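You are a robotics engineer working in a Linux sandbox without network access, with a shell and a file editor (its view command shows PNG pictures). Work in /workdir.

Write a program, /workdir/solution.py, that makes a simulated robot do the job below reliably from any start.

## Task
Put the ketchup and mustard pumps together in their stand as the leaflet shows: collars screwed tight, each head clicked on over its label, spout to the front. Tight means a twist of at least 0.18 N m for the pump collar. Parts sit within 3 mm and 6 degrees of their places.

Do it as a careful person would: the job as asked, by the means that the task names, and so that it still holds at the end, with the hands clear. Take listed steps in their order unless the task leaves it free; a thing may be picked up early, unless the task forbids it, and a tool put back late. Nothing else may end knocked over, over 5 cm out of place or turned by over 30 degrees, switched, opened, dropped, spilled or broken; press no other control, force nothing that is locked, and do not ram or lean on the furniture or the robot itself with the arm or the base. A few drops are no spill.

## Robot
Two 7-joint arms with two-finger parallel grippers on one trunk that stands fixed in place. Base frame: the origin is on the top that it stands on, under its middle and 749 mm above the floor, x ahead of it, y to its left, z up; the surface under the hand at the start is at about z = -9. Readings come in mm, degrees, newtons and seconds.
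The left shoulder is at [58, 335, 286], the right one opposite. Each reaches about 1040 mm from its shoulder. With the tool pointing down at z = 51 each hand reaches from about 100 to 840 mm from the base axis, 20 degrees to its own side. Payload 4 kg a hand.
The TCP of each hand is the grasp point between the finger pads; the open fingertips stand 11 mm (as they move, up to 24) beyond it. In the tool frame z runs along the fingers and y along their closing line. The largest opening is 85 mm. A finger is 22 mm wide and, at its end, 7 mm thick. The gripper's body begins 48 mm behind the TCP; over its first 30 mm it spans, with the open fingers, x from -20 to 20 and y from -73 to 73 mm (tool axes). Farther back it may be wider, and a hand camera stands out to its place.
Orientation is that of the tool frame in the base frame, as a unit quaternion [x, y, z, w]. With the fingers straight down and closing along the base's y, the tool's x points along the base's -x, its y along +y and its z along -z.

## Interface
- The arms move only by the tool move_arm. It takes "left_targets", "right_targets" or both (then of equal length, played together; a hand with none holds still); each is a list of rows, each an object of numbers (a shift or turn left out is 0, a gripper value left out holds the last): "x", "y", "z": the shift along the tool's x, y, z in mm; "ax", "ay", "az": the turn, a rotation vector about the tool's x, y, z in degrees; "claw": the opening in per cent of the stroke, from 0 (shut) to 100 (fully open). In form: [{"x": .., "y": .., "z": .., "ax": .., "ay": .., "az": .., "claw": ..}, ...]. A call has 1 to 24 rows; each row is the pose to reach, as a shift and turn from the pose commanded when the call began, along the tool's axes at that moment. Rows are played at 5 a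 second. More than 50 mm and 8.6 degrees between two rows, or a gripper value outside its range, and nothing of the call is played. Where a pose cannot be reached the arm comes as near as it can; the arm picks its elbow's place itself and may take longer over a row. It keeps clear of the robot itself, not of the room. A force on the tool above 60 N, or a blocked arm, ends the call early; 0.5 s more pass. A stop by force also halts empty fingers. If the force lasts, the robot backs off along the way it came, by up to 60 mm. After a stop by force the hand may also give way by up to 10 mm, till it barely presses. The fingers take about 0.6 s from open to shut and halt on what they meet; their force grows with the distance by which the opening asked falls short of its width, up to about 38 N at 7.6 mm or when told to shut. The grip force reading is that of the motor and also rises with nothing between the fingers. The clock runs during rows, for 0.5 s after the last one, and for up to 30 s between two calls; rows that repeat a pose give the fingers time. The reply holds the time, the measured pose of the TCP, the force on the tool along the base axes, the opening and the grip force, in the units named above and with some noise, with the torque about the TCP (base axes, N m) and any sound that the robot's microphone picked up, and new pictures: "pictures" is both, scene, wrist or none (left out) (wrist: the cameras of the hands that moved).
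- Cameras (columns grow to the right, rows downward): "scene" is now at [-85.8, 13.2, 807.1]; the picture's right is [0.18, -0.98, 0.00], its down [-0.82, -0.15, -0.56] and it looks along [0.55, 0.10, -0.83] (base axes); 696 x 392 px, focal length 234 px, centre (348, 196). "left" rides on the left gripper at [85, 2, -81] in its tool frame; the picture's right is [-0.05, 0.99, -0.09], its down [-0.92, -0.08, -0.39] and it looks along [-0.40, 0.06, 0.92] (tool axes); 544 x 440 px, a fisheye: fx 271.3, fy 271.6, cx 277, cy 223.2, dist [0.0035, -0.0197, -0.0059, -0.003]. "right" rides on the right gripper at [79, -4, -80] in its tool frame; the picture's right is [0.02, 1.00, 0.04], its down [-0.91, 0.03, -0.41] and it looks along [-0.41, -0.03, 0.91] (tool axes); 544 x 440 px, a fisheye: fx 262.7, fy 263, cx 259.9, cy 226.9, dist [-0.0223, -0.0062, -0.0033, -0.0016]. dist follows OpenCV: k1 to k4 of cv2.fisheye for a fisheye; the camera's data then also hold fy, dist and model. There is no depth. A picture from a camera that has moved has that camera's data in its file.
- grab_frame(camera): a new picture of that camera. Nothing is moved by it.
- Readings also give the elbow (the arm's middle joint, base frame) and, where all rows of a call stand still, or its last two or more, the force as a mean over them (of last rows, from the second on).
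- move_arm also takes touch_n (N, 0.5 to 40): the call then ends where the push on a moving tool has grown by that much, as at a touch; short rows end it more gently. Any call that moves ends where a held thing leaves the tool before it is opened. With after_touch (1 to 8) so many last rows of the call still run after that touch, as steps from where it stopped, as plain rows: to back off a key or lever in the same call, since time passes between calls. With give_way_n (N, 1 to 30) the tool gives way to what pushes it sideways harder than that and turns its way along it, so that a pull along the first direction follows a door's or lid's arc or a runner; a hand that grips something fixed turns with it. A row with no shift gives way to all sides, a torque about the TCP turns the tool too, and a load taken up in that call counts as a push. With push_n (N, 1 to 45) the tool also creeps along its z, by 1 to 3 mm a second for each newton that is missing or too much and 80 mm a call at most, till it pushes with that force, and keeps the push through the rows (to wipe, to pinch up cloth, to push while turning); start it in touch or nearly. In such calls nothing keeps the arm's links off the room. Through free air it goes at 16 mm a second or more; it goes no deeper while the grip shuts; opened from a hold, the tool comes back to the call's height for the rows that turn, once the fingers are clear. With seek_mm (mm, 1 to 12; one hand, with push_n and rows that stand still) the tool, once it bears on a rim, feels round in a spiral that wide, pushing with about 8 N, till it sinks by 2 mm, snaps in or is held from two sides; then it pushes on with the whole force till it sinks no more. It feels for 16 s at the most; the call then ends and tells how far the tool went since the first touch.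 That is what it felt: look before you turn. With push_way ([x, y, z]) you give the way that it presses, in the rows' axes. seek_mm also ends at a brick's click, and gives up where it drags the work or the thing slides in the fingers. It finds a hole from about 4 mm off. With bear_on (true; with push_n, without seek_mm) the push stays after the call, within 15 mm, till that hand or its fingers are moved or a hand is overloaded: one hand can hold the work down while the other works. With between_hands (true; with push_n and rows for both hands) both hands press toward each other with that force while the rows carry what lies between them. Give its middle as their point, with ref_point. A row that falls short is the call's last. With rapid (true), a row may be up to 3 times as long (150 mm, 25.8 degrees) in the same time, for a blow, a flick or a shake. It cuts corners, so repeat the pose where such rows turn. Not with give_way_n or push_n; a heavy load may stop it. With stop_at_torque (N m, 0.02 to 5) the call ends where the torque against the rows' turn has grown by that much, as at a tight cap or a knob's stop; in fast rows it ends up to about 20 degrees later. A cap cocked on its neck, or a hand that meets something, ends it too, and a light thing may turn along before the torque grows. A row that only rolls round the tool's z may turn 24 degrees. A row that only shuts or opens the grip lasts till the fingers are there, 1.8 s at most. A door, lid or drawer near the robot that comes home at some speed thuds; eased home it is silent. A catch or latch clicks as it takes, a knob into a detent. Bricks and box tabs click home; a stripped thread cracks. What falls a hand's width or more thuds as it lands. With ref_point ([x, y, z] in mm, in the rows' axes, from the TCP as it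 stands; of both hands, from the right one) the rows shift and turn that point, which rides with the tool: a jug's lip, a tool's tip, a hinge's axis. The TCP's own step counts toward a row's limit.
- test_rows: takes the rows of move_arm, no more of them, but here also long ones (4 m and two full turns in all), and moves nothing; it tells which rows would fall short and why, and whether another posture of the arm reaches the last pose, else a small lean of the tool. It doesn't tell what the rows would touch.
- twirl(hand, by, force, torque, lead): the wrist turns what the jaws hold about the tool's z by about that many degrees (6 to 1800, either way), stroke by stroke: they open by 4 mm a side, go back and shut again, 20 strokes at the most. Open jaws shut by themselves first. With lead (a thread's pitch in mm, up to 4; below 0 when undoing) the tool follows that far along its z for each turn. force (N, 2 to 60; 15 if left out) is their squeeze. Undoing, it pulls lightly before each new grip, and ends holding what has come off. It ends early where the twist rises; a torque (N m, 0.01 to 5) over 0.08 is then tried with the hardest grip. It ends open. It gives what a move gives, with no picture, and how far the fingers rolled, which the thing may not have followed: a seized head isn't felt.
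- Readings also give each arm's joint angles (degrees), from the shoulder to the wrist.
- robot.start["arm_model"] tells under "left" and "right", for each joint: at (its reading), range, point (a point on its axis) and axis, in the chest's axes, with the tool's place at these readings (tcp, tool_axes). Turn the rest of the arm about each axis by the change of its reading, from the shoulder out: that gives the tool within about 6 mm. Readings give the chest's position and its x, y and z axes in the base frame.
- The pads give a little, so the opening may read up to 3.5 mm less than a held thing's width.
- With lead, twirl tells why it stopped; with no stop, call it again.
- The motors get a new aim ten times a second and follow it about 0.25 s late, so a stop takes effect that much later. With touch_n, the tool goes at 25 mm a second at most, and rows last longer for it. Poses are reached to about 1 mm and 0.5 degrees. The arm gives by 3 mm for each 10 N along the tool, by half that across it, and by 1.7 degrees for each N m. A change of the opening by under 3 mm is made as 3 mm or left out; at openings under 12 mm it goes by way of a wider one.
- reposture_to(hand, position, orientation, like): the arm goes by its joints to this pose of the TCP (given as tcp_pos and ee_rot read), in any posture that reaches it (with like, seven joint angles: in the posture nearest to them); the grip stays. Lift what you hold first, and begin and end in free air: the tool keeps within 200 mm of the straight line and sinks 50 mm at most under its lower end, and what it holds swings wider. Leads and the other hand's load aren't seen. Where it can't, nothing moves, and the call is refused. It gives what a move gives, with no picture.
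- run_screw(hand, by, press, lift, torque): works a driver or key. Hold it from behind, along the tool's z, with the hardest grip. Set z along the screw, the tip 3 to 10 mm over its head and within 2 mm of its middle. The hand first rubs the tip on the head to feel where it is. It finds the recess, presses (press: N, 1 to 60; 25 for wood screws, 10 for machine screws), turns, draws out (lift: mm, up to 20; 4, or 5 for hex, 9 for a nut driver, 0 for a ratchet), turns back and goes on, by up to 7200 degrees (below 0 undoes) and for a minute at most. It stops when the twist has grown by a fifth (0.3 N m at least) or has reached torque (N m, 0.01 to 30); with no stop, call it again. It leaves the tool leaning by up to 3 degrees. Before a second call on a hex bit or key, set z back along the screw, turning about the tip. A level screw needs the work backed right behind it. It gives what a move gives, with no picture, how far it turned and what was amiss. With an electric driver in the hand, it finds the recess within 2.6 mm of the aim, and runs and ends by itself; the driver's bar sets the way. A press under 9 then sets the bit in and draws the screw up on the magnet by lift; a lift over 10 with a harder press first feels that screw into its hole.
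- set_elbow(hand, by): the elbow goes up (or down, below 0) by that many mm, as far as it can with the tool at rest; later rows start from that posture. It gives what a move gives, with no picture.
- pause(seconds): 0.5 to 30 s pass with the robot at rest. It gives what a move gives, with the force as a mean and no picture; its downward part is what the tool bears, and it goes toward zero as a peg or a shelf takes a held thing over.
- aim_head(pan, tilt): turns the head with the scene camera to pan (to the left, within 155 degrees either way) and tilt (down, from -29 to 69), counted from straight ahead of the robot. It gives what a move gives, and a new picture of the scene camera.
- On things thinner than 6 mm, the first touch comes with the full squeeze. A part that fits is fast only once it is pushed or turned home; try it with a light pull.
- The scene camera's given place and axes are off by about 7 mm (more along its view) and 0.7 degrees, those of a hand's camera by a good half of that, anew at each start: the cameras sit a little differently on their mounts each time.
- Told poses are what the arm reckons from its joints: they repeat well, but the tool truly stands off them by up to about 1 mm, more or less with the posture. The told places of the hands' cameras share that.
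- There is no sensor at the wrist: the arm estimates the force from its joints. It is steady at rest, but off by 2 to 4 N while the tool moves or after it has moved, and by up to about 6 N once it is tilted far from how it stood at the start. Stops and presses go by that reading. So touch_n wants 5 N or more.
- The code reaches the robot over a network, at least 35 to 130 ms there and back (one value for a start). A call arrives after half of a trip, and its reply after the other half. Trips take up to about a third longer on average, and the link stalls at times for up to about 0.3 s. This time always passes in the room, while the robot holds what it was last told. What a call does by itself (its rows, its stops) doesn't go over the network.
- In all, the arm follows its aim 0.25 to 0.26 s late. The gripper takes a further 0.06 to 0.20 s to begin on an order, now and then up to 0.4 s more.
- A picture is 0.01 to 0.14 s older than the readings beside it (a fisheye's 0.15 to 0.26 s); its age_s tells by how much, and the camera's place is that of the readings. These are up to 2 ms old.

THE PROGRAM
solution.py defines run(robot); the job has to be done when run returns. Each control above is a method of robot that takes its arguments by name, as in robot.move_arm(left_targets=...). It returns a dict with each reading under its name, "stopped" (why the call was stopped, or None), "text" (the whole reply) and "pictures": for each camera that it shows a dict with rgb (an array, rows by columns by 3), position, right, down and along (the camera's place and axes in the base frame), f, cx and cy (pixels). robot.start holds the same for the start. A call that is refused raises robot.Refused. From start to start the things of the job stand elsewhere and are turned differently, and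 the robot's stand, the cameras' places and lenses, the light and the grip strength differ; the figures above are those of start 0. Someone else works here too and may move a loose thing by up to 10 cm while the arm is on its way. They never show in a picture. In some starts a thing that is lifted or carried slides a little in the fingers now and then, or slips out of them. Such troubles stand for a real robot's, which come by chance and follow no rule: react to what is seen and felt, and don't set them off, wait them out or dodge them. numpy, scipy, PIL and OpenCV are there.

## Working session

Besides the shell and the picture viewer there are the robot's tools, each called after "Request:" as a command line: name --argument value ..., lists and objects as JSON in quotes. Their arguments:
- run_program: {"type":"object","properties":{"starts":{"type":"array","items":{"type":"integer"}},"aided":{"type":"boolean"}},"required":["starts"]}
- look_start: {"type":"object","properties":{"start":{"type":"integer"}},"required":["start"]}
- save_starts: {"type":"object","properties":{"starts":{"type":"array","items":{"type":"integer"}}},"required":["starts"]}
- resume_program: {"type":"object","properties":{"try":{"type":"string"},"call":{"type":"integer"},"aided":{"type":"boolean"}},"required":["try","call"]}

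Start 0 reads:
t: 0.0
left_tcp_pos: [494.3, 225.7, 261.1]
left_ee_rot: [-0.001, 1.0, -0.001, 0.0]
left_ft_force: [0.0, 0.0, 0.0]
left_ft_torque: [0.0, 0.0, 0.0]
left_width: 85.2
left_grasp_force: 0.0
left_joint angles: [-23.0, 32.7, -59.4, 87.6, 28.5, 76.1, 140.6]
left_elbow: [260.9, 425.1, 642.9]
right_tcp_pos: [440.3, -611.6, 299.9]
right_ee_rot: [0.0, 1.0, 0.0, 0.0]
right_ft_force: [0.0, 0.0, 0.0]
right_ft_torque: [0.0, 0.0, 0.0]
right_width: 85.2
right_grasp_force: 0.0
right_joint angles: [-19.9, 23.9, 26.0, 79.2, -10.4, 79.2, -134.1]
right_elbow: [221.0, -395.1, 669.1]
chest position: [0.1, -0.1, 285.8]
chest axes: [[1.0, 0.0001, 0.0], [-0.0001, 1.0, 0.0], [0.0, 0.0, 1.0]]
head pan, tilt: [10.1, 56.2]
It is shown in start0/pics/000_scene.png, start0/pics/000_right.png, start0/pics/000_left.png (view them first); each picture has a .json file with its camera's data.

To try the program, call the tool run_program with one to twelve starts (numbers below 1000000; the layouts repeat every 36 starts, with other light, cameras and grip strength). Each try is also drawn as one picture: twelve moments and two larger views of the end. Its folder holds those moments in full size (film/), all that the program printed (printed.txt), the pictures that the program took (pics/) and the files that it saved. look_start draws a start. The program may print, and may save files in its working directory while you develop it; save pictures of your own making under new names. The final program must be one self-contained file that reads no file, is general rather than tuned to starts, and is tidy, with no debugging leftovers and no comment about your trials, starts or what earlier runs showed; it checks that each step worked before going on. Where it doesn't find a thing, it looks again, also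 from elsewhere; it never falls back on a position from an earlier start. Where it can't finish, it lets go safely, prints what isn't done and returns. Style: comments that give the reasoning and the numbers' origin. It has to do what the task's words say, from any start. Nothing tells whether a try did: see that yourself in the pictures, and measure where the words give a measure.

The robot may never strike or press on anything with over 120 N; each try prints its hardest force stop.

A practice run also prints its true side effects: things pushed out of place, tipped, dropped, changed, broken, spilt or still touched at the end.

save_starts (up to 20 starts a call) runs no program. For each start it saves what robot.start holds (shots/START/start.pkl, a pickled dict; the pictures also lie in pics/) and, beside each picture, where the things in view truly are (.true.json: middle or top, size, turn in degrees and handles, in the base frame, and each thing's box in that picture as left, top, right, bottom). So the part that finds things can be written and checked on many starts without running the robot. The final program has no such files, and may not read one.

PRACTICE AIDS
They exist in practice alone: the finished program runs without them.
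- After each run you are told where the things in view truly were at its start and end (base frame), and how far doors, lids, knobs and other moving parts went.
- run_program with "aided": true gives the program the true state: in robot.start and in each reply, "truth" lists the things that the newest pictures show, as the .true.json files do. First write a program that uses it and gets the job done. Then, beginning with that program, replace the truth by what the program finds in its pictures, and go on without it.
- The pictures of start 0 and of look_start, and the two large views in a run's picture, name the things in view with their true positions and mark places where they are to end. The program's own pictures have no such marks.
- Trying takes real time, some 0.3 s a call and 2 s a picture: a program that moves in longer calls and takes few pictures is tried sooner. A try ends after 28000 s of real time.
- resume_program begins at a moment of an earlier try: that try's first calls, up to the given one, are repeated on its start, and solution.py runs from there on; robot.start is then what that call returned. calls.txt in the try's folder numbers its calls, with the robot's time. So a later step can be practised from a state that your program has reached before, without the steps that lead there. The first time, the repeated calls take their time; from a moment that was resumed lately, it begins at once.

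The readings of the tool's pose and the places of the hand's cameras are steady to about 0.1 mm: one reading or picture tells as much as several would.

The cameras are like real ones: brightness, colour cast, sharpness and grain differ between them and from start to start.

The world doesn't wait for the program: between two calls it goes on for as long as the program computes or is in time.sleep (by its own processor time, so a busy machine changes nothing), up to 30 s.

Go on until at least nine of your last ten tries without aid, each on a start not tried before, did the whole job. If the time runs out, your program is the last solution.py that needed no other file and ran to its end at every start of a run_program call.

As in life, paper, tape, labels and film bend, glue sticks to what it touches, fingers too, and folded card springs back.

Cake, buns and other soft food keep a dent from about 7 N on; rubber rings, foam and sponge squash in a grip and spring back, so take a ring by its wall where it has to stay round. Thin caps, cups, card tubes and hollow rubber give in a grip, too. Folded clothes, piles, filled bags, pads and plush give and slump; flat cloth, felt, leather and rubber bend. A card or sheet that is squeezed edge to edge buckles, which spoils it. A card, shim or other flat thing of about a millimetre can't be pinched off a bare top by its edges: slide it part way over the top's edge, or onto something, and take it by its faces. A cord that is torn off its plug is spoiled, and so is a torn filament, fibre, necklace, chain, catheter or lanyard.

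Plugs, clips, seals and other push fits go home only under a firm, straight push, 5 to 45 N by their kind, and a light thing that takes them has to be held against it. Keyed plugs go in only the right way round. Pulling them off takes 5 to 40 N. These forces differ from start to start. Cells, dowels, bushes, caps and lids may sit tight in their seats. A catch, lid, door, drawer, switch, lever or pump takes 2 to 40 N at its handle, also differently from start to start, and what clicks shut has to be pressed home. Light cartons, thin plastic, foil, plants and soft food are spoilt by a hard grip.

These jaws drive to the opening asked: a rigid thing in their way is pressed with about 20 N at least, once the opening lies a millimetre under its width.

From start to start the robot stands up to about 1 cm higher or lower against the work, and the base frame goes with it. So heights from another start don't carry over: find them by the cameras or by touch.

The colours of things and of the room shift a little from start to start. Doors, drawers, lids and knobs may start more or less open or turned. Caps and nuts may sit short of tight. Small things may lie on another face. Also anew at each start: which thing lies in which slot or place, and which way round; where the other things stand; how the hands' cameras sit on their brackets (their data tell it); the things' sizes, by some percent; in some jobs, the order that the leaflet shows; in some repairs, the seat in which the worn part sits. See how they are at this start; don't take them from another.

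```bash
cd /workdir; ls -laR . | head -50; cat start0/pics/*.json; nproc; python3 -c "import cv2, numpy, scipy; print(cv2.__version__, numpy.__version__, scipy.__version__)"
```

```text
.:
total 16
drwxr-xr-x  4 agent agent 4096 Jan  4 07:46 .
drwxr-xr-x 22 root  root  4096 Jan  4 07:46 ..
drwxr-xr-x  2 agent agent 4096 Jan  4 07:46 pics
drwxr-xr-x  3 agent agent 4096 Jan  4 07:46 start0

./pics:
total 8
drwxr-xr-x 2 agent agent 4096 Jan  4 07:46 .
drwxr-xr-x 4 agent agent 4096 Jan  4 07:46 ..

./start0:
total 12
drwxr-xr-x 3 agent agent 4096 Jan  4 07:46 .
drwxr-xr-x 4 agent agent 4096 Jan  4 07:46 ..
drwxr-xr-x 2 agent agent 4096 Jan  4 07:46 pics

./start0/pics:
total 1160
drwxr-xr-x 2 agent agent   4096 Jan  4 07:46 .
drwxr-xr-x 3 agent agent   4096 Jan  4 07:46 ..
-rw-r--r-- 1 agent agent    272 Jan  1  1970 000_left.json
-rw-r--r-- 1 agent agent 354416 Jan  1  1970 000_left.png
-rw-r--r-- 1 agent agent    275 Jan  1  1970 000_right.json
-rw-r--r-- 1 agent agent 358587 Jan  1  1970 000_right.png
-rw-r--r-- 1 agent agent    192 Jan  1  1970 000_scene.json
-rw-r--r-- 1 agent agent 449079 Jan  1  1970 000_scene.png
{"position": [409.1, 226.5, 343.4], "right": [0.0446, 0.9952, 0.0867], "down": [0.9163, -0.0754, 0.3933], "along": [0.3979, 0.0618, -0.9154], "f": 271.3, "cx": 277.0, "cy": 223.2, "fy": 271.6, "dist": [0.0035, -0.0197, -0.0059, -0.003], "model": "fisheye", "age_s": 0.226}{"position": [361.3, -616.8, 379.4], "right": [-0.0197, 0.9991, -0.039], "down": [0.9112, 0.0339, 0.4105], "along": [0.4114, -0.0274, -0.911], "f": 262.7, "cx": 259.9, "cy": 226.9, "fy": 263.0, "dist": [-0.0223, -0.0062, -0.0033, -0.0016], "model": "fisheye", "age_s": 0.208}{"position": [-85.8, 13.2, 807.1], "right": [0.1756, -0.9845, 0.0], "down": [-0.8183, -0.146, -0.556], "along": [0.5473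, 0.0976, -0.8312], "f": 234.5, "cx": 348.0, "cy": 196.0, "age_s": 0.101}2
4.12.0 2.3.5 1.16.1
```

View /workdir/start0/pics/000_scene.png

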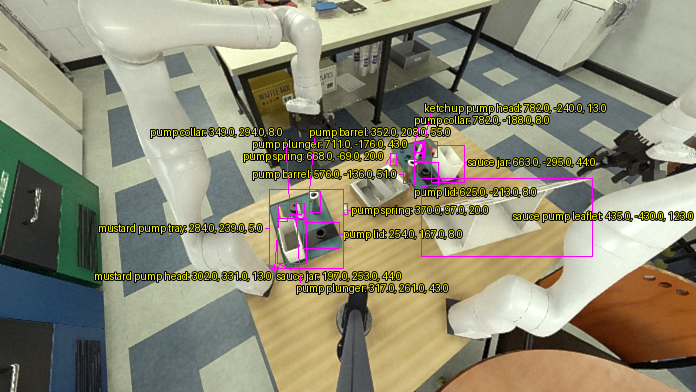

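View /workdir/start0/pics/000_right.png

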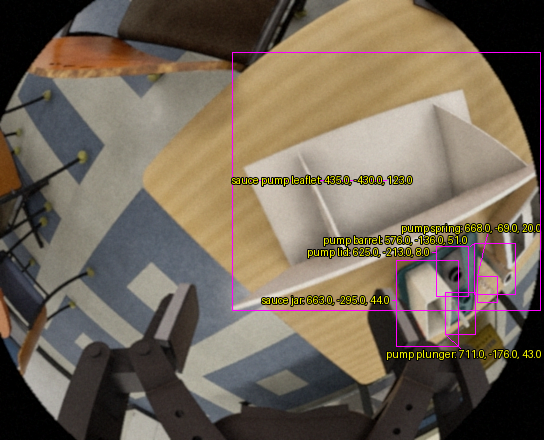

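View /workdir/start0/pics/000_left.png

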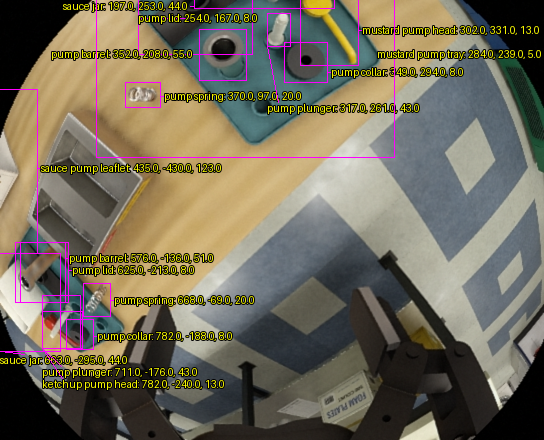

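Request:
save_starts --starts '[0,1,2,3,4,5,6,7,8,9,10,11,12,13,14,15,16,17,18,19]'

```text
shots/0: start.pkl, pics/000_scene.true.json, pics/000_right.true.json, pics/000_left.true.json
shots/1: start.pkl, pics/000_scene.true.json, pics/000_right.true.json, pics/000_left.true.json
shots/2: start.pkl, pics/000_scene.true.json, pics/000_right.true.json, pics/000_left.true.json
shots/3: start.pkl, pics/000_scene.true.json, pics/000_right.true.json, pics/000_left.true.json
shots/4: start.pkl, pics/000_scene.true.json, pics/000_right.true.json, pics/000_left.true.json
shots/5: start.pkl, pics/000_scene.true.json, pics/000_right.true.json, pics/000_left.true.json
shots/6: start.pkl, pics/000_scene.true.json, pics/000_right.true.json, pics/000_left.true.json
shots/7: start.pkl, pics/000_scene.true.json, pics/000_right.true.json, pics/000_left.true.json
shots/8: start.pkl, pics/000_scene.true.json, pics/000_right.true.json, pics/000_left.true.json
shots/9: start.pkl, pics/000_scene.true.json, pics/000_right.true.json, pics/000_left.true.json
shots/10: start.pkl, pics/000_scene.true.json, pics/000_right.true.json, pics/000_left.true.json
shots/11: start.pkl, pics/000_scene.true.json, pics/000_right.true.json, pics/000_left.true.json
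shots/12: start.pkl, pics/000_scene.true.json, pics/000_right.true.json, pics/000_left.true.json
shots/13: start.pkl, pics/000_scene.true.json, pics/000_right.true.json, pics/000_left.true.json
shots/14: start.pkl, pics/000_scene.true.json, pics/000_right.true.json, pics/000_left.true.json
shots/15: start.pkl, pics/000_scene.true.json, pics/000_right.true.json, pics/000_left.true.json
shots/16: start.pkl, pics/000_scene.true.json, pics/000_right.true.json, pics/000_left.true.json
shots/17: start.pkl, pics/000_scene.true.json, pics/000_right.true.json, pics/000_left.true.json
shots/18: start.pkl, pics/000_scene.true.json, pics/000_right.true.json, pics/000_left.true.json
shots/19: start.pkl, pics/000_scene.true.json, pics/000_right.true.json, pics/000_left.true.json
```

Request:
look_start --start 1

```text
t: 0.0
left_tcp_pos: [532.9, 270.2, 265.4]
left_ee_rot: [0.0, 1.0, 0.0, 0.001]
left_ft_force: [0.0, 0.0, 0.0]
left_ft_torque: [0.0, 0.0, 0.0]
left_width: 85.3
left_grasp_force: 0.1
left_joint angles: [-28.1, 39.0, -64.8, 81.1, 35.1, 81.6, 143.4]
left_elbow: [284.8, 460.1, 617.0]
right_tcp_pos: [441.7, -128.8, 290.1]
right_ee_rot: [0.0, 1.0, 0.001, 0.001]
right_ft_force: [0.0, 0.0, 0.0]
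right_ft_torque: [0.0, 0.0, 0.0]
right_width: 85.3
right_grasp_force: 0.1
right_joint angles: [0.6, 22.3, -39.1, 87.2, 14.3, 75.4, 138.8]
right_elbow: [215.9, -334.9, 676.9]
chest position: [0.1, 0.0, 285.9]
chest axes: [[1.0, 0.0002, 0.0], [-0.0002, 1.0, 0.0], [0.0, 0.0, 1.0]]
head pan, tilt: [-0.2, 56.7]
pictures: runs/002_start1/pics/000_scene.png, runs/002_start1/pics/000_right.png, runs/002_start1/pics/000_left.png
```

```bash
cd /workdir; python3 -m json.tool shots/0/pics/000_scene.true.json --compact | sed 's/},{/},\n{/g'; python3 -c "
import pickle
d=pickle.load(open('shots/0/start.pkl','rb'))
for k,v in d.items():
    if k!='pictures': print(k,':',v)
for k,v in d['pictures'].items(): print(k,{a:(b if a!='rgb' else b.shape) for a,b in v.items()})
"; ls shots/0/pics
```

```text
{"time_s":0.0,"things":[{"name":"sauce jar","centre":[663.0,-295.0,44.0],"size":[57.0,118.0,98.0],"yaw":-62.0,"tilt":0,"foot_top_z":[-5.0,93.0],"box":[431,145,464,182]},
{"name":"pump lid","centre":[625.0,-213.0,8.0],"size":[59.0,120.0,26.0],"yaw":126.0,"tilt":0,"foot_top_z":[-5.0,20.0],"box":[414,162,438,185]},
{"name":"pump barrel","centre":[576.0,-136.0,51.0],"size":[33.0,33.0,120.0],"yaw":50.0,"tilt":0,"foot_top_z":[-9.0,111.0],"box":[403,159,417,183]},
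{"name":"pump spring","centre":[668.0,-69.0,20.0],"size":[18.0,18.0,59.0],"yaw":55.0,"tilt":0,"foot_top_z":[-9.0,50.0],"box":[390,153,396,165]},
{"name":"pump plunger","centre":[711.0,-176.0,43.0],"size":[20.0,20.0,96.0],"yaw":6.0,"tilt":0,"foot_top_z":[-5.0,91.0],"box":[414,143,422,161]},
{"name":"sauce jar","centre":[197.0,253.0,44.0],"size":[57.0,118.0,98.0],"yaw":-59.0,"tilt":0,"foot_top_z":[-5.0,93.0],"box":[277,218,306,263]},
{"name":"pump lid","centre":[254.0,167.0,8.0],"size":[59.0,120.0,26.0],"yaw":-146.0,"tilt":0,"foot_top_z":[-5.0,20.0],"box":[303,222,339,248]},
{"name":"pump barrel","centre":[352.0,208.0,55.0],"size":[33.0,33.0,120.0],"yaw":151.0,"tilt":0,"foot_top_z":[-5.0,115.0],"box":[309,191,320,212]},
{"name":"pump spring","centre":[370.0,97.0,20.0],"size":[18.0,18.0,59.0],"yaw":-87.0,"tilt":0,"foot_top_z":[-9.0,50.0],"box":[343,203,347,214]},
{"name":"pump plunger","centre":[317.0,261.0,43.0],"size":[20.0,20.0,96.0],"yaw":44.0,"tilt":0,"foot_top_z":[-5.0,91.0],"box":[296,203,304,218]},
{"name":"pump collar","centre":[782.0,-188.0,8.0],"size":[45.0,45.0,26.0],"yaw":124.0,"tilt":0,"foot_top_z":[-5.0,20.0],"box":[414,142,425,152]},
{"name":"ketchup pump head","centre":[782.0,-240.0,13.0],"size":[35.0,110.0,28.0],"yaw":118.0,"tilt":4,"foot_top_z":[-5.0,30.0],"box":[424,141,437,157]},
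{"name":"pump collar","centre":[349.0,294.0,8.0],"size":[45.0,45.0,26.0],"yaw":-40.0,"tilt":0,"foot_top_z":[-5.0,20.0],"box":[289,201,301,214]},
{"name":"mustard pump head","centre":[302.0,331.0,13.0],"size":[35.0,110.0,28.0],"yaw":124.0,"tilt":4,"foot_top_z":[-5.0,30.0],"box":[278,205,287,221]},
{"name":"sauce pump leaflet","centre":[435.0,-430.0,123.0],"size":[419.0,192.0,265.0],"yaw":116.0,"tilt":0,"foot_top_z":[-9.0,256.0],"box":[421,178,592,256]},
{"name":"mustard pump tray","centre":[284.0,239.0,5.0],"size":[216.0,275.0,29.0],"yaw":124.0,"tilt":0,"foot_top_z":[-9.0,19.0],"box":[269,189,343,268]}]}
stopped : None
text : t: 0.0
left_tcp_pos: [494.3, 225.7, 261.1]
left_ee_rot: [-0.001, 1.0, -0.001, 0.0]
left_ft_force: [0.0, 0.0, 0.0]
left_ft_torque: [0.0, 0.0, 0.0]
left_width: 85.2
left_grasp_force: 0.0
left_joint angles: [-23.0, 32.7, -59.4, 87.6, 28.5, 76.1, 140.6]
left_elbow: [260.9, 425.1, 642.9]
right_tcp_pos: [440.3, -611.6, 299.9]
right_ee_rot: [0.0, 1.0, 0.0, 0.0]
right_ft_force: [0.0, 0.0, 0.0]
right_ft_torque: [0.0, 0.0, 0.0]
right_width: 85.2
right_grasp_force: 0.0
right_joint angles: [-19.9, 23.9, 26.0, 79.2, -10.4, 79.2, -134.1]
right_elbow: [221.0, -395.1, 669.1]
chest position: [0.1, -0.1, 285.8]
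chest axes: [[1.0, 0.0001, 0.0], [-0.0001, 1.0, 0.0], [0.0, 0.0, 1.0]]
head pan, tilt: [10.1, 56.2]
t : 0.0
left_tcp_pos : [494.3, 225.7, 261.1]
left_ee_rot : [-0.001, 1.0, -0.001, 0.0]
left_ft_force : [0.0, 0.0, 0.0]
left_ft_torque : [0.0, 0.0, 0.0]
left_width : 85.2
left_grasp_force : 0.0
left_joint angles : [-23.0, 32.7, -59.4, 87.6, 28.5, 76.1, 140.6]
left_elbow : [260.9, 425.1, 642.9]
right_tcp_pos : [440.3, -611.6, 299.9]
right_ee_rot : [0.0, 1.0, 0.0, 0.0]
right_ft_force : [0.0, 0.0, 0.0]
right_ft_torque : [0.0, 0.0, 0.0]
right_width : 85.2
right_grasp_force : 0.0
right_joint angles : [-19.9, 23.9, 26.0, 79.2, -10.4, 79.2, -134.1]
right_elbow : [221.0, -395.1, 669.1]
chest position : [0.1, -0.1, 285.8]
chest axes : [[1.0, 0.0001, 0.0], [-0.0001, 1.0, 0.0], [0.0, 0.0, 1.0]]
head pan, tilt : [10.1, 56.2]
arm_model : {'left': {'at': [-23.02, 32.65, -59.4, 87.62, 28.47, 76.08, 140.61], 'range': [[-175.0, 175.0], [-126.0, 126.0], [-175.0, 175.0], [2.0, 145.0], [-175.0, 175.0], [-117.0, 117.0], [-175.0, 175.0]], 'point': [[60.0, 330.0, -128.3], [57.9, 334.9, 0.0], [159.9, 385.2, 177.2], [261.4, 424.8, 357.3], [414.9, 291.8, 310.3], [494.4, 226.4, 284.9], [494.2, 226.0, 117.5]], 'axis': [[0.0, 0.0, -1.0], [-0.391, 0.9204, 0.0], [0.4966, 0.211, 0.842], [0.4679, 0.7519, -0.4644], [0.7511, -0.6153, -0.2395], [0.6334, 0.7738, -0.0018], [-0.0003, -0.0021, -1.0]], 'slides': [False, False, False, False, False, False, False], 'tcp': [494.2, 225.7, -24.6], 'tool_axes': [[-1.0, -0.0016, 0.0003], [-0.0016, 1.0, -0.0021], [-0.0003, -0.0021, -1.0]]}, 'right': {'at': [-19.93, 23.92, 26.0, 79.2, -10.43, 79.24, -134.07], 'range': [[-175.0, 175.0], [-126.0, 126.0], [-175.0, 175.0], [2.0, 145.0], [-175.0, 175.0], [-117.0, 117.0], [-175.0, 175.0]], 'point': [[60.0, -330.0, -128.3], [58.2,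 -335.1, 0.0], [136.2, -370.1, 192.4], [220.7, -394.7, 383.5], [367.5, -537.3, 343.5], [440.0, -611.9, 323.8], [440.2, -611.8, 156.3]], 'axis': [[0.0, 0.0, 1.0], [0.3409, 0.9401, 0.0], [-0.3811, 0.1382, -0.9141], [0.6831, 0.7084, -0.1777], [-0.6834, 0.7058, 0.1866], [0.7184, 0.6956, 0.0002], [-0.0002, -0.0001, 1.0]], 'slides': [False, False, False, False, False, False, False], 'tcp': [440.2, -611.8, 14.3], 'tool_axes': [[-1.0, -0.0001, -0.0002], [-0.0001, 1.0, 0.0001], [0.0002, 0.0001, -1.0]]}}
scene {'position': array([-85.8,  13.2, 807.1]), 'right': array([ 0.1756, -0.9845,  0.    ]), 'down': array([-0.8183, -0.146 , -0.556 ]), 'along': array([ 0.5473,  0.0976, -0.8312]), 'f': 234.5, 'cx': 348.0, 'cy': 196.0, 'age_s': 0.101, 'rgb': (392, 696, 3)}
right {'position': array([ 361.3, -616.8,  379.4]), 'right': array([-0.0197,  0.9991, -0.039 ]), 'down': array([0.9112, 0.0339, 0.4105]), 'along': array([ 0.4114, -0.0274, -0.911 ]), 'f': 262.7, 'cx': 259.9, 'cy': 226.9, 'fy': 263.0, 'dist': array([-0.0223, -0.0062, -0.0033, -0.0016]), 'model': 'fisheye', 'age_s': 0.208, 'rgb': (440, 544, 3)}
left {'position': array([409.1, 226.5, 343.4]), 'right': array([0.0446, 0.9952, 0.0867]), 'down': array([ 0.9163, -0.0754,  0.3933]), 'along': array([ 0.3979,  0.0618, -0.9154]), 'f': 271.3, 'cx': 277.0, 'cy': 223.2, 'fy': 271.6, 'dist': array([ 0.0035, -0.0197, -0.0059, -0.003 ]), 'model': 'fisheye', 'age_s': 0.226, 'rgb': (440, 544, 3)}
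000_left.json
000_left.png
000_left.true.json
000_right.json
000_right.png
000_right.true.json
000_scene.json
000_scene.png
000_scene.true.json
```

View /workdir/runs/002_start1/pics/000_scene.png

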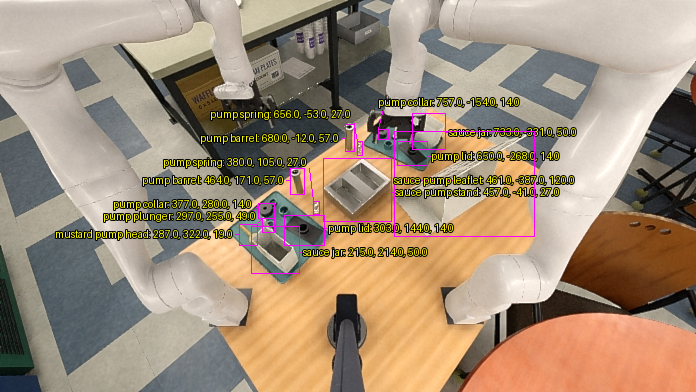

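```bash
cd /workdir; mkdir -p tools; cat > tools/tab.py <<'E'
import json,glob,sys
def truth(s):
    out={}
    for c in ['scene','left','right']:
        d=json.load(open(f'/workdir/shots/{s}/pics/000_{c}.true.json'))
        for t in d['things']:
            out[(t['name'],tuple(t.get('centre',t.get('top',[]))))]=t
        for k in d:
            if k not in('time_s','things'): print('KEY',k,d[k])
    return list(out.values())
if __name__=='__main__':
  for s in sys.argv[1:]:
    print('---',s)
    for t in sorted(truth(s),key=lambda t:t['name']):
        print({k:v for k,v in t.items() if k!='box'}.values().__repr__()[12:-1])
E
python3 tools/tab.py 1 2 3
python3 -c "
from PIL import Image
W=Image.new('RGB',(696*3,392*4))
for i in range(12):
    W.paste(Image.open(f'shots/{i}/pics/000_scene.png'),((i%3)*696,(i//3)*392))
W.save('m.png')
"
```

```text
--- 1
['ketchup pump head', [811.0, -223.0, 19.0], [36.0, 111.0, 28.0], 148.0, 4, [1.0, 36.0]]
['mustard pump head', [287.0, 322.0, 19.0], [36.0, 111.0, 28.0], 139.0, 4, [1.0, 36.0]]
['pump barrel', [680.0, -12.0, 57.0], [33.0, 33.0, 122.0], -133.0, 0, [-3.0, 118.0]]
['pump barrel', [464.0, 171.0, 57.0], [33.0, 33.0, 122.0], 101.0, 0, [-3.0, 118.0]]
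['pump collar', [757.0, -154.0, 14.0], [46.0, 46.0, 26.0], 111.0, 0, [1.0, 27.0]]
['pump collar', [377.0, 280.0, 14.0], [46.0, 46.0, 26.0], -11.0, 0, [1.0, 27.0]]
['pump lid', [650.0, -268.0, 14.0], [60.0, 122.0, 26.0], 122.0, 0, [1.0, 27.0]]
['pump lid', [303.0, 144.0, 14.0], [60.0, 122.0, 26.0], -32.0, 0, [1.0, 27.0]]
['pump plunger', [739.0, -209.0, 49.0], [20.0, 20.0, 98.0], 75.0, 0, [1.0, 98.0]]
['pump plunger', [297.0, 255.0, 49.0], [20.0, 20.0, 98.0], -20.0, 0, [1.0, 98.0]]
['pump spring', [656.0, -53.0, 27.0], [18.0, 18.0, 60.0], 55.0, 0, [-3.0, 56.0]]
['pump spring', [380.0, 105.0, 27.0], [18.0, 18.0, 60.0], 44.0, 0, [-3.0, 56.0]]
['sauce jar', [733.0, -331.0, 50.0], [58.0, 120.0, 100.0], 132.0, 0, [1.0, 100.0]]
['sauce jar', [215.0, 214.0, 50.0], [58.0, 120.0, 100.0], -38.0, 0, [1.0, 100.0]]
['sauce pump leaflet', [461.0, -387.0, 120.0], [390.0, 179.0, 246.0], 122.0, 0, [-3.0, 243.0]]
['sauce pump stand', [457.0, -41.0, 27.0], [199.0, 146.0, 60.0], 134.0, 0, [-3.0, 56.0]]
--- 2
['ketchup pump head', [591.0, -183.0, 14.0], [36.0, 111.0, 28.0], 82.0, 4, [-4.0, 32.0]]
['ketchup pump tray', [535.0, -106.0, 6.0], [219.0, 279.0, 29.0], 82.0, 0, [-8.0, 21.0]]
['mustard pump head', [517.0, 607.0, 6.0], [36.0, 111.0, 28.0], -114.0, 1, [-9.0, 20.0]]
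['pump barrel', [647.0, 14.0, 53.0], [34.0, 34.0, 122.0], 64.0, 0, [-8.0, 114.0]]
['pump barrel', [670.0, 322.0, 53.0], [34.0, 34.0, 122.0], -91.0, 0, [-8.0, 114.0]]
['pump collar', [645.0, -107.0, 9.0], [46.0, 46.0, 26.0], -91.0, 0, [-4.0, 22.0]]
['pump collar', [620.0, 463.0, 9.0], [46.0, 46.0, 26.0], -74.0, 0, [-4.0, 22.0]]
['pump lid', [489.0, -56.0, 9.0], [60.0, 122.0, 26.0], 64.0, 0, [-4.0, 22.0]]
['pump lid', [481.0, 424.0, 9.0], [60.0, 122.0, 26.0], -86.0, 0, [-4.0, 22.0]]
['pump plunger', [617.0, -210.0, 45.0], [20.0, 20.0, 98.0], -116.0, 0, [-4.0, 94.0]]
['pump plunger', [572.0, 464.0, 45.0], [20.0, 20.0, 98.0], -15.0, 0, [-4.0, 94.0]]
['pump spring', [592.0, -94.0, 26.0], [18.0, 18.0, 60.0], 174.0, 0, [-4.0, 56.0]]
['pump spring', [509.0, 326.0, 22.0], [18.0, 18.0, 60.0], 165.0, 0, [-8.0, 52.0]]
['sauce jar', [461.0, -156.0, 46.0], [58.0, 120.0, 100.0], 63.0, 0, [-4.0, 96.0]]
['sauce jar', [468.0, 509.0, 46.0], [58.0, 120.0, 100.0], -79.0, 0, [-4.0, 96.0]]
['sauce pump leaflet', [231.0, -59.0, 123.0], [415.0, 190.0, 262.0], 86.0, 0, [-8.0, 254.0]]
--- 3
['ketchup pump head', [784.0, -208.0, 15.0], [34.0, 105.0, 26.0], 139.0, 4, [-2.0, 31.0]]
['mustard pump head', [245.0, 181.0, 15.0], [34.0, 105.0, 26.0], 140.0, 4, [-2.0, 31.0]]
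['pump barrel', [507.0, -211.0, 51.0], [32.0, 32.0, 115.0], -124.0, 0, [-6.0, 109.0]]
['pump barrel', [134.0, 79.0, 55.0], [32.0, 32.0, 115.0], -95.0, 0, [-2.0, 112.0]]
['pump collar', [764.0, -146.0, 10.0], [43.0, 43.0, 24.0], 30.0, 0, [-2.0, 22.0]]
['pump collar', [332.0, 152.0, 10.0], [43.0, 43.0, 24.0], 2.0, 0, [-2.0, 22.0]]
['pump lid', [631.0, -230.0, 10.0], [56.0, 115.0, 24.0], 119.0, 0, [-2.0, 22.0]]
['pump lid', [247.0, 17.0, 10.0], [56.0, 115.0, 24.0], 137.0, 0, [-2.0, 22.0]]
['pump plunger', [719.0, -185.0, 44.0], [19.0, 19.0, 92.0], 91.0, 0, [-2.0, 90.0]]
['pump plunger', [278.0, 121.0, 44.0], [19.0, 19.0, 92.0], 108.0, 0, [-2.0, 90.0]]
['pump spring', [521.0, -270.0, 22.0], [17.0, 17.0, 56.0], -40.0, 0, [-6.0, 50.0]]
['pump spring', [106.0, 189.0, 22.0], [17.0, 17.0, 56.0], 161.0, 0, [-6.0, 50.0]]
['sauce jar', [696.0, -297.0, 45.0], [54.0, 113.0, 94.0], -46.0, 0, [-2.0, 92.0]]
['sauce jar', [177.0, 270.0, 41.0], [54.0, 113.0, 94.0], -35.0, 0, [-6.0, 88.0]]
['sauce pump leaflet', [463.0, -540.0, 120.0], [400.0, 183.0, 253.0], 123.0, 0, [-6.0, 247.0]]
['sauce pump stand', [428.0, -89.0, 22.0], [188.0, 137.0, 56.0], 133.0, 0, [-6.0, 50.0]]
```

View /workdir/m.png

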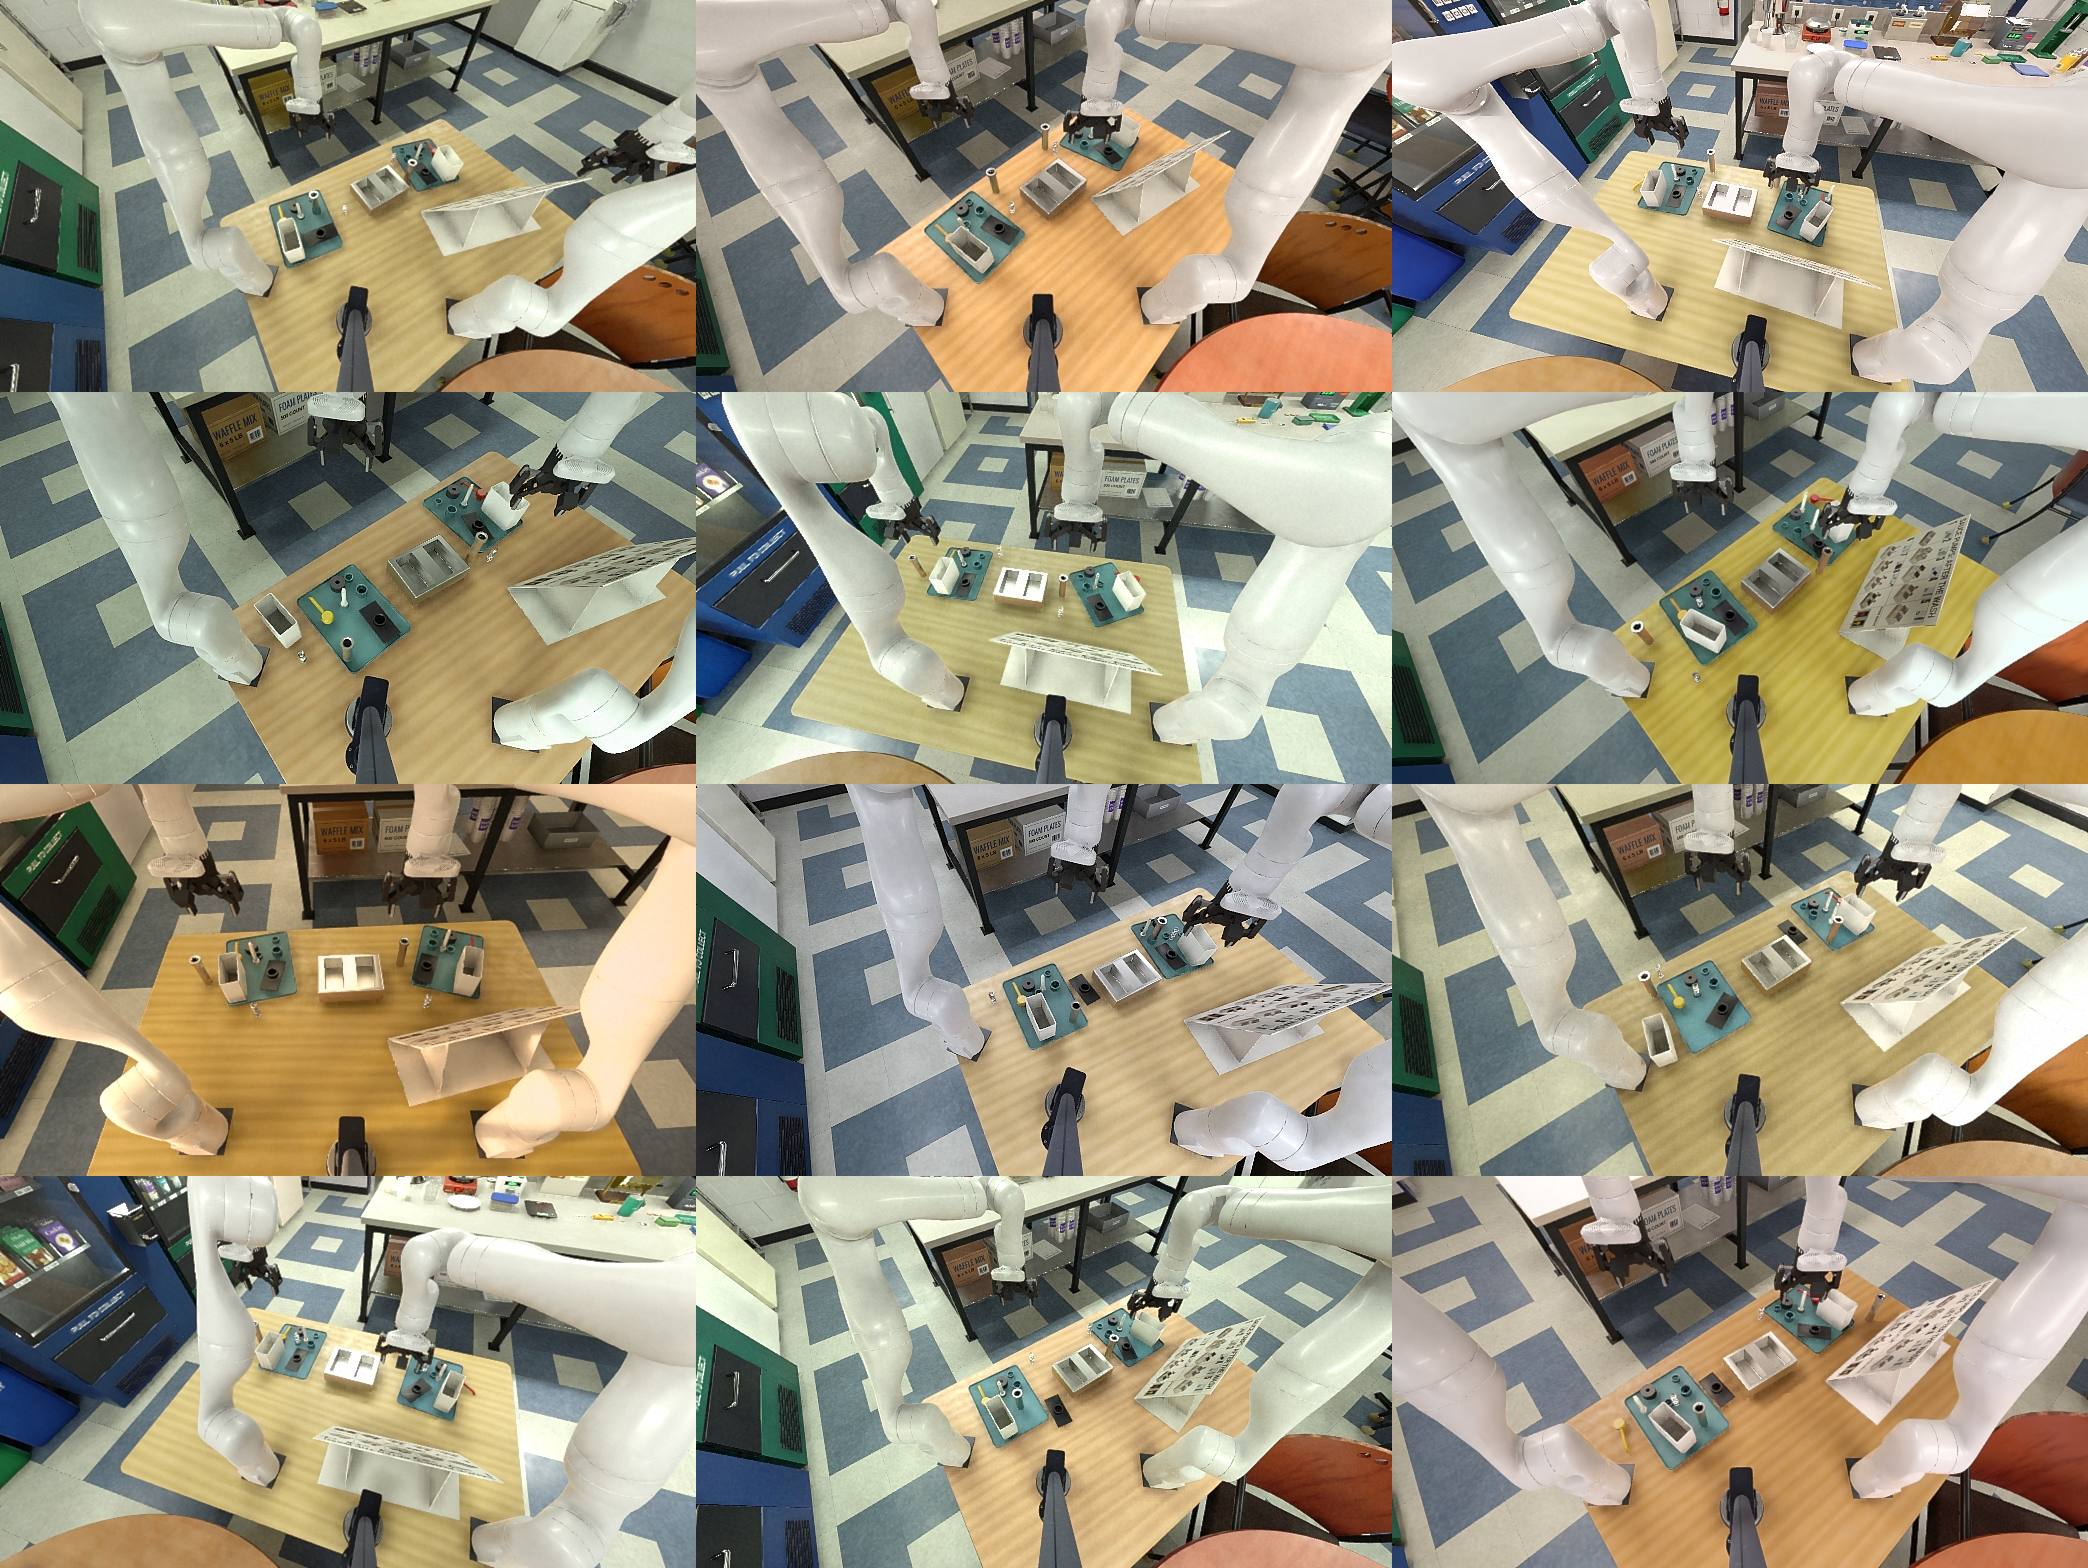

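```bash
cd /workdir; python3 tools/tab.py 5 6; cat > tools/lib0.py <<'E'
import numpy as np, cv2, json, pickle
from scipy.spatial.transform import Rotation as Rot
def rz(deg): return Rot.from_euler('z',deg,degrees=True).as_matrix()
def ry(deg): return Rot.from_euler('y',deg,degrees=True).as_matrix()
def rx(deg): return Rot.from_euler('x',deg,degrees=True).as_matrix()
DOWN=np.diag([-1.,1,-1])
def down(yaw,pitch=0): return rz(yaw)@DOWN@ry(pitch)
class Arm:
    def __init__(s,robot,side):
        s.robot=robot; s.side=side; s.take(robot.start); s.cp=s.p.copy(); s.cR=s.R.copy()
    def take(s,r):
        s.r=r
        if s.side+'_tcp_pos' not in r: return r
        s.p=np.array(r[s.side+'_tcp_pos'],float); s.R=Rot.from_quat(r[s.side+'_ee_rot']).as_matrix()
        s.w=r[s.side+'_width']; s.F=np.array(r[s.side+'_ft_force']); s.T=np.array(r[s.side+'_ft_torque']); s.q=np.array(r[s.side+'_joint angles'])
        return r
    def rows(s,rows,**k):
        return s.take(s.robot.move_arm(**{s.side+'_targets':rows},**k))
    def goto(s,p,R=None,claw=None,step=40,astep=8,hold=0,**k):
        p=np.array(p,float); R=s.cR if R is None else R
        while True:
            d=s.cR.T@(p-s.cp); rv=Rot.from_matrix(s.cR.T@R).as_rotvec(degrees=True)
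            n=int(max(1,np.ceil(np.linalg.norm(d)/step),np.ceil(np.linalg.norm(rv)/astep)))
            m=min(n,24-hold)
            rows=[dict(zip(['x','y','z','ax','ay','az'],map(float,np.r_[d,rv]*(i+1)/n))) for i in range(m)]
            if claw is not None:
                for r in rows: r['claw']=claw
            last=m==n
            if last: rows+= [rows[-1]]*hold
            r=s.rows(rows,**{a:b for a,b in k.items() if last or a!='pictures'})
            if r['stopped']:
                print('STOPPED',r['stopped']); s.cp=s.p.copy(); s.cR=s.R.copy(); return r
            s.cp=s.cp+s.cR@d*m/n; s.cR=s.cR@Rot.from_rotvec(rv*m/n,degrees=True).as_matrix()
            if last: return r
    def show(s,tag=''):
        print(tag,s.side,'t',s.r['t'],'p',s.p,'err',np.round(s.p-s.cp,1),'aerr',np.round(Rot.from_matrix(s.R@s.cR.T).as_rotvec(degrees=True),1),'w',s.w,'F',s.F,'T',s.T,'q',s.q)
E
cat tools/lib0.py > solution.py; cat >> solution.py <<'E'
def run(robot):
    L=Arm(robot,'left'); Rr=Arm(robot,'right')
    T={t['name']:t for t in robot.start['truth']} if isinstance(robot.start['truth'],list) else robot.start['truth']
    print(T)
    lf=T['sauce pump leaflet']; st=T['sauce pump stand']
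    c=np.array(lf['centre']); yaw=lf['yaw']-90
    n=rz(yaw)[:,0]
    Rr.goto([Rr.p[0],Rr.p[1],420]); Rr.goto([450,-650,420]); Rr.show()
    L.goto([L.p[0],L.p[1],330])
    r=L.goto(c+n*130+[0,0,130],down(yaw-180,-30),hold=2,pictures='both'); L.show()
    print(r['text']); print({k:v for k,v in r.items() if k not in('pictures','text')})
    for u in (-110,0,110):
        for d,h in ((110,70),(70,150)):
            r=L.goto(c+n*(d-40)+[0,0,h-30]+rz(yaw)[:,1]*u,down(yaw-180,-25),hold=2,pictures='wrist'); L.show()
    L.goto(c+n*130+[0,0,170])
    s=np.array(st['centre']); yaw=st['yaw']-90; n=rz(yaw)[:,0]
    r=L.goto(s+[0,0,200]+n*100,down(yaw-180,0),hold=2,pictures='wrist'); L.show()
    r=L.goto(s+[0,0,110]+n*130,down(yaw-180,0),hold=2,pictures='wrist'); L.show()
    r=L.goto(s+[0,0,110]-n*30,down(yaw-180,0),hold=2,pictures='wrist'); L.show()
E
```

```text
--- 5
['ketchup pump head', [849.0, -280.0, 10.0], [36.0, 111.0, 28.0], -4.0, 1, [-4.0, 24.0]]
['mustard pump head', [289.0, 240.0, 18.0], [36.0, 111.0, 28.0], 132.0, 4, [1.0, 36.0]]
['pump barrel', [482.0, -236.0, 57.0], [33.0, 33.0, 122.0], 37.0, 0, [-4.0, 118.0]]
['pump barrel', [179.0, 314.0, 57.0], [33.0, 33.0, 122.0], -152.0, 0, [-4.0, 118.0]]
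['pump collar', [751.0, -158.0, 13.0], [46.0, 46.0, 26.0], 112.0, 0, [0.0, 26.0]]
['pump collar', [363.0, 194.0, 13.0], [46.0, 46.0, 26.0], -61.0, 0, [0.0, 26.0]]
['pump lid', [593.0, -238.0, 13.0], [60.0, 122.0, 26.0], -52.0, 0, [0.0, 26.0]]
['pump lid', [275.0, 69.0, 13.0], [60.0, 122.0, 26.0], -46.0, 0, [0.0, 26.0]]
['pump plunger', [692.0, -225.0, 49.0], [20.0, 20.0, 98.0], -96.0, 0, [0.0, 98.0]]
['pump plunger', [785.0, -187.0, 49.0], [20.0, 20.0, 98.0], 92.0, 0, [0.0, 98.0]]
['pump spring', [314.0, 172.0, 30.0], [18.0, 18.0, 60.0], -64.0, 0, [0.0, 60.0]]
['pump spring', [75.0, 145.0, 26.0], [18.0, 18.0, 60.0], 18.0, 0, [-4.0, 56.0]]
['sauce jar', [682.0, -306.0, 50.0], [58.0, 120.0, 100.0], 118.0, 0, [0.0, 100.0]]
['sauce jar', [204.0, 138.0, 50.0], [58.0, 120.0, 100.0], -24.0, 0, [0.0, 100.0]]
['sauce pump leaflet', [380.0, -459.0, 125.0], [408.0, 187.0, 258.0], 150.0, 0, [-4.0, 254.0]]
['sauce pump stand', [416.0, -77.0, 26.0], [199.0, 145.0, 60.0], 139.0, 0, [-4.0, 56.0]]
--- 6
['ketchup pump head', [620.0, -389.0, 20.0], [34.0, 104.0, 26.0], 74.0, 4, [4.0, 37.0]]
['mustard pump head', [591.0, 368.0, 20.0], [34.0, 104.0, 26.0], 104.0, 4, [4.0, 37.0]]
['mustard pump tray', [546.0, 291.0, 13.0], [206.0, 262.0, 27.0], 104.0, 0, [0.0, 27.0]]
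['pump barrel', [557.0, -152.0, 57.0], [31.0, 31.0, 114.0], -171.0, 0, [0.0, 114.0]]
['pump barrel', [481.0, 438.0, 57.0], [31.0, 31.0, 114.0], -74.0, 0, [0.0, 114.0]]
['pump collar', [666.0, -329.0, 16.0], [43.0, 43.0, 24.0], -58.0, 0, [3.0, 28.0]]
['pump collar', [613.0, 328.0, 16.0], [43.0, 43.0, 24.0], 151.0, 0, [3.0, 28.0]]
['pump lid', [538.0, -232.0, 16.0], [56.0, 114.0, 24.0], -110.0, 0, [3.0, 28.0]]
['pump lid', [506.0, 242.0, 16.0], [56.0, 114.0, 24.0], -96.0, 0, [3.0, 28.0]]
['pump plunger', [619.0, -298.0, 49.0], [19.0, 19.0, 92.0], 130.0, 0, [3.0, 95.0]]
['pump plunger', [560.0, 304.0, 49.0], [19.0, 19.0, 92.0], -17.0, 0, [3.0, 95.0]]
['pump spring', [406.0, -216.0, 28.0], [17.0, 17.0, 56.0], -124.0, 0, [0.0, 56.0]]
['pump spring', [371.0, 268.0, 28.0], [17.0, 17.0, 56.0], 120.0, 0, [0.0, 56.0]]
['sauce jar', [495.0, -343.0, 50.0], [54.0, 112.0, 93.0], -107.0, 0, [3.0, 97.0]]
['sauce jar', [466.0, 346.0, 50.0], [54.0, 112.0, 93.0], -75.0, 0, [3.0, 97.0]]
['sauce pump stand', [486.0, 6.0, 28.0], [187.0, 136.0, 56.0], 94.0, 0, [0.0, 56.0]]
```

Request:
run_program --starts '[1]' --aided true

```text
start 1: the program ran to its end; ended at 28 s after 14 calls; force stops 0; side effects: none; picture: runs/003_start1/film.png
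truly, at the start (base frame, mm): sauce jar middle [733.0, -331.0, 50.0], turned 132.0 degrees; pump lid middle [650.0, -268.0, 14.0], turned 122.0 degrees; pump barrel middle [680.0, -12.0, 57.0], turned -133.0 degrees; pump spring middle [656.0, -53.0, 27.0], turned 55.0 degrees; pump plunger middle [739.0, -209.0, 49.0], turned 75.0 degrees; sauce jar middle [215.0, 214.0, 50.0], turned -38.0 degrees; pump lid middle [303.0, 144.0, 14.0], turned -32.0 degrees; pump barrel middle [464.0, 171.0, 57.0], turned 101.0 degrees; pump spring middle [380.0, 105.0, 27.0], turned 44.0 degrees; pump plunger middle [297.0, 255.0, 49.0], turned -20.0 degrees; pump collar middle [757.0, -154.0, 14.0], turned 111.0 degrees; ketchup pump head middle [811.0, -223.0, 19.0], turned 148.0 degrees; pump collar middle [377.0, 280.0, 14.0], turned -11.0 degrees; mustard pump head middle [287.0, 322.0, 19.0], turned 139.0 degrees; sauce pump stand middle [457.0, -41.0, 27.0], turned 134.0 degrees; sauce pump leaflet middle [461.0, -387.0, 120.0], turned 122.0 degrees
truly, at the end (base frame, mm): sauce jar middle [733.0, -331.0, 50.0], turned 132.0 degrees; pump lid middle [650.0, -268.0, 14.0], turned 122.0 degrees; pump barrel middle [680.0, -12.0, 57.0], turned -133.0 degrees; pump spring middle [656.0, -53.0, 27.0], turned 55.0 degrees; pump plunger middle [739.0, -209.0, 49.0], turned 75.0 degrees; sauce jar middle [215.0, 214.0, 50.0], turned -38.0 degrees; pump lid middle [303.0, 144.0, 14.0], turned -32.0 degrees; pump barrel middle [464.0, 171.0, 57.0], turned 101.0 degrees; pump spring middle [380.0, 105.0, 27.0], turned 44.0 degrees; pump plunger middle [297.0, 255.0, 49.0], turned -20.0 degrees; pump collar middle [757.0, -154.0, 14.0], turned 111.0 degrees; ketchup pump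 head middle [811.0, -223.0, 19.0], turned 148.0 degrees; pump collar middle [377.0, 280.0, 14.0], turned -11.0 degrees; mustard pump head middle [287.0, 322.0, 19.0], turned 139.0 degrees; sauce pump leaflet middle [461.0, -387.0, 120.0], turned 122.0 degrees; sauce pump stand middle [457.0, -41.0, 27.0], turned 134.0 degrees
p collar', 'centre': [757.0, -154.0, 14.0], 'size': [46.0, 46.0, 26.0], 'yaw': 111.0, 'tilt': 0, 'foot_top_z': [1.0, 27.0]}, {'name': 'ketchup pump head', 'centre': [811.0, -223.0, 19.0], 'size': [36.0, 111.0, 28.0], 'yaw': 148.0, 'tilt': 4, 'foot_top_z': [1.0, 36.0]}, {'name': 'pump collar', 'centre': [377.0, 280.0, 14.0], 'size': [46.0, 46.0, 26.0], 'yaw': -11.0, 'tilt': 0, 'foot_top_z': [1.0, 27.0]}, {'name': 'mustard pump head', 'centre': [287.0, 322.0, 19.0], 'size': [36.0, 111.0, 28.0], 'yaw': 139.0, 'tilt': 4, 'foot_top_z': [1.0, 36.0]}, {'name': 'sauce pump stand', 'centre': [457.0, -41.0, 27.0], 'size': [199.0, 146.0, 60.0], 'yaw': 134.0, 'tilt': 0, 'foot_top_z': [-3.0, 56.0]}, {'name': 'sauce pump leaflet', 'centre': [461.0, -387.0, 120.0], 'size': [390.0, 179.0, 246.0], 'yaw': 122.0, 'tilt': 0, 'foot_top_z': [-3.0, 243.0]}]}
 left t 10.8 p [553.8   2.2 285.9] err [-24.9 445.4 125.9] aerr [15.6  7.8 79.3] w 85.3 F [-0.4 -0.9 -0.3] T [ 0.1  -0.07 -0.07] q [   6.3   78.5 -130.6   57.1   90.2  116.7  175.6]
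 left t 11.6 p [5.537e+02 2.000e-01 2.887e+02] err [  9.  464.6  48.7] aerr [15.7  7.8 79.7] w 85.3 F [-0.1 -0.5  0.2] T [ 0.11  0.02 -0.11] q [   7.    78.6 -131.7   56.6   91.4  117.5  175.2]
 left t 13.5 p [420.5   2.7 241.1] err [-99.9 352.6  81.1] aerr [15.7  7.9 79.7] w 85.3 F [-0.5 -1.1  0.5] T [ 0.24 -0.12 -0.18] q [  -3.8   75.9 -116.7   90.2   70.4   98.8  150.7]
 left t 15.2 p [455.4 -42.8 310.1] err [-31.  328.3  70.1] aerr [15.8  7.9 79.7] w 85.3 F [-0.3 -0.8  0.7] T [ 0.21 -0.16 -0.06] q [   4.8   69.2 -116.1   70.    70.2  104.4  159.4]
 left t 17.0 p [321.5 -40.  262.1] err [-140.6  216.6  102.1] aerr [15.6  7.9 79.7] w 85.3 F [-0.3 -0.5 -0.2] T [0.09 0.17 0.01] q [   4.    70.2 -116.9   97.4   66.6   94.9  134.4]
 left t 18.6 p [355.7 -85.8 331.2] err [-72.5 192.   91.2] aerr [15.8  7.9 79.7] w 85.3 F [-1.   0.  -0.1] T [ 0.05 -0.2  -0.01] q [  11.2   64.8 -116.2   77.6   66.2  101.5  144.1]
 left t 24.5 p [ 80.1  62.2 407.6] err [-448.8   33.7  180.6] aerr [15.7  7.7 79.4] w 85.3 F [ 1.1 -1.7  0.7] T [ 0.14  0.03 -0.15] q [   9.8   34.3 -108.8   88.3   16.7  101.3  118.2]
 left t 26.1 p [ 41.1  97.  328.4] err [-509.4   47.7  191.4] aerr [15.7  7.5 79.4] w 85.3 F [-0.8 -1.7  1.6] T [ 0.34 -0.19 -0.15] q [   5.6   35.  -112.2  107.3   16.2   85.4  113.6]
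 left t 28.1 p [126.4 -33.9 290.3] err [-309.    27.9  153.3] aerr [15.7  7.7 79.5] w 85.3 F [-0.9 -0.4  1.4] T [-0.09 -0.1  -0.02] q [ 24.5  45.7 -89.2  89.5  29.6  89.9 122.4]
```

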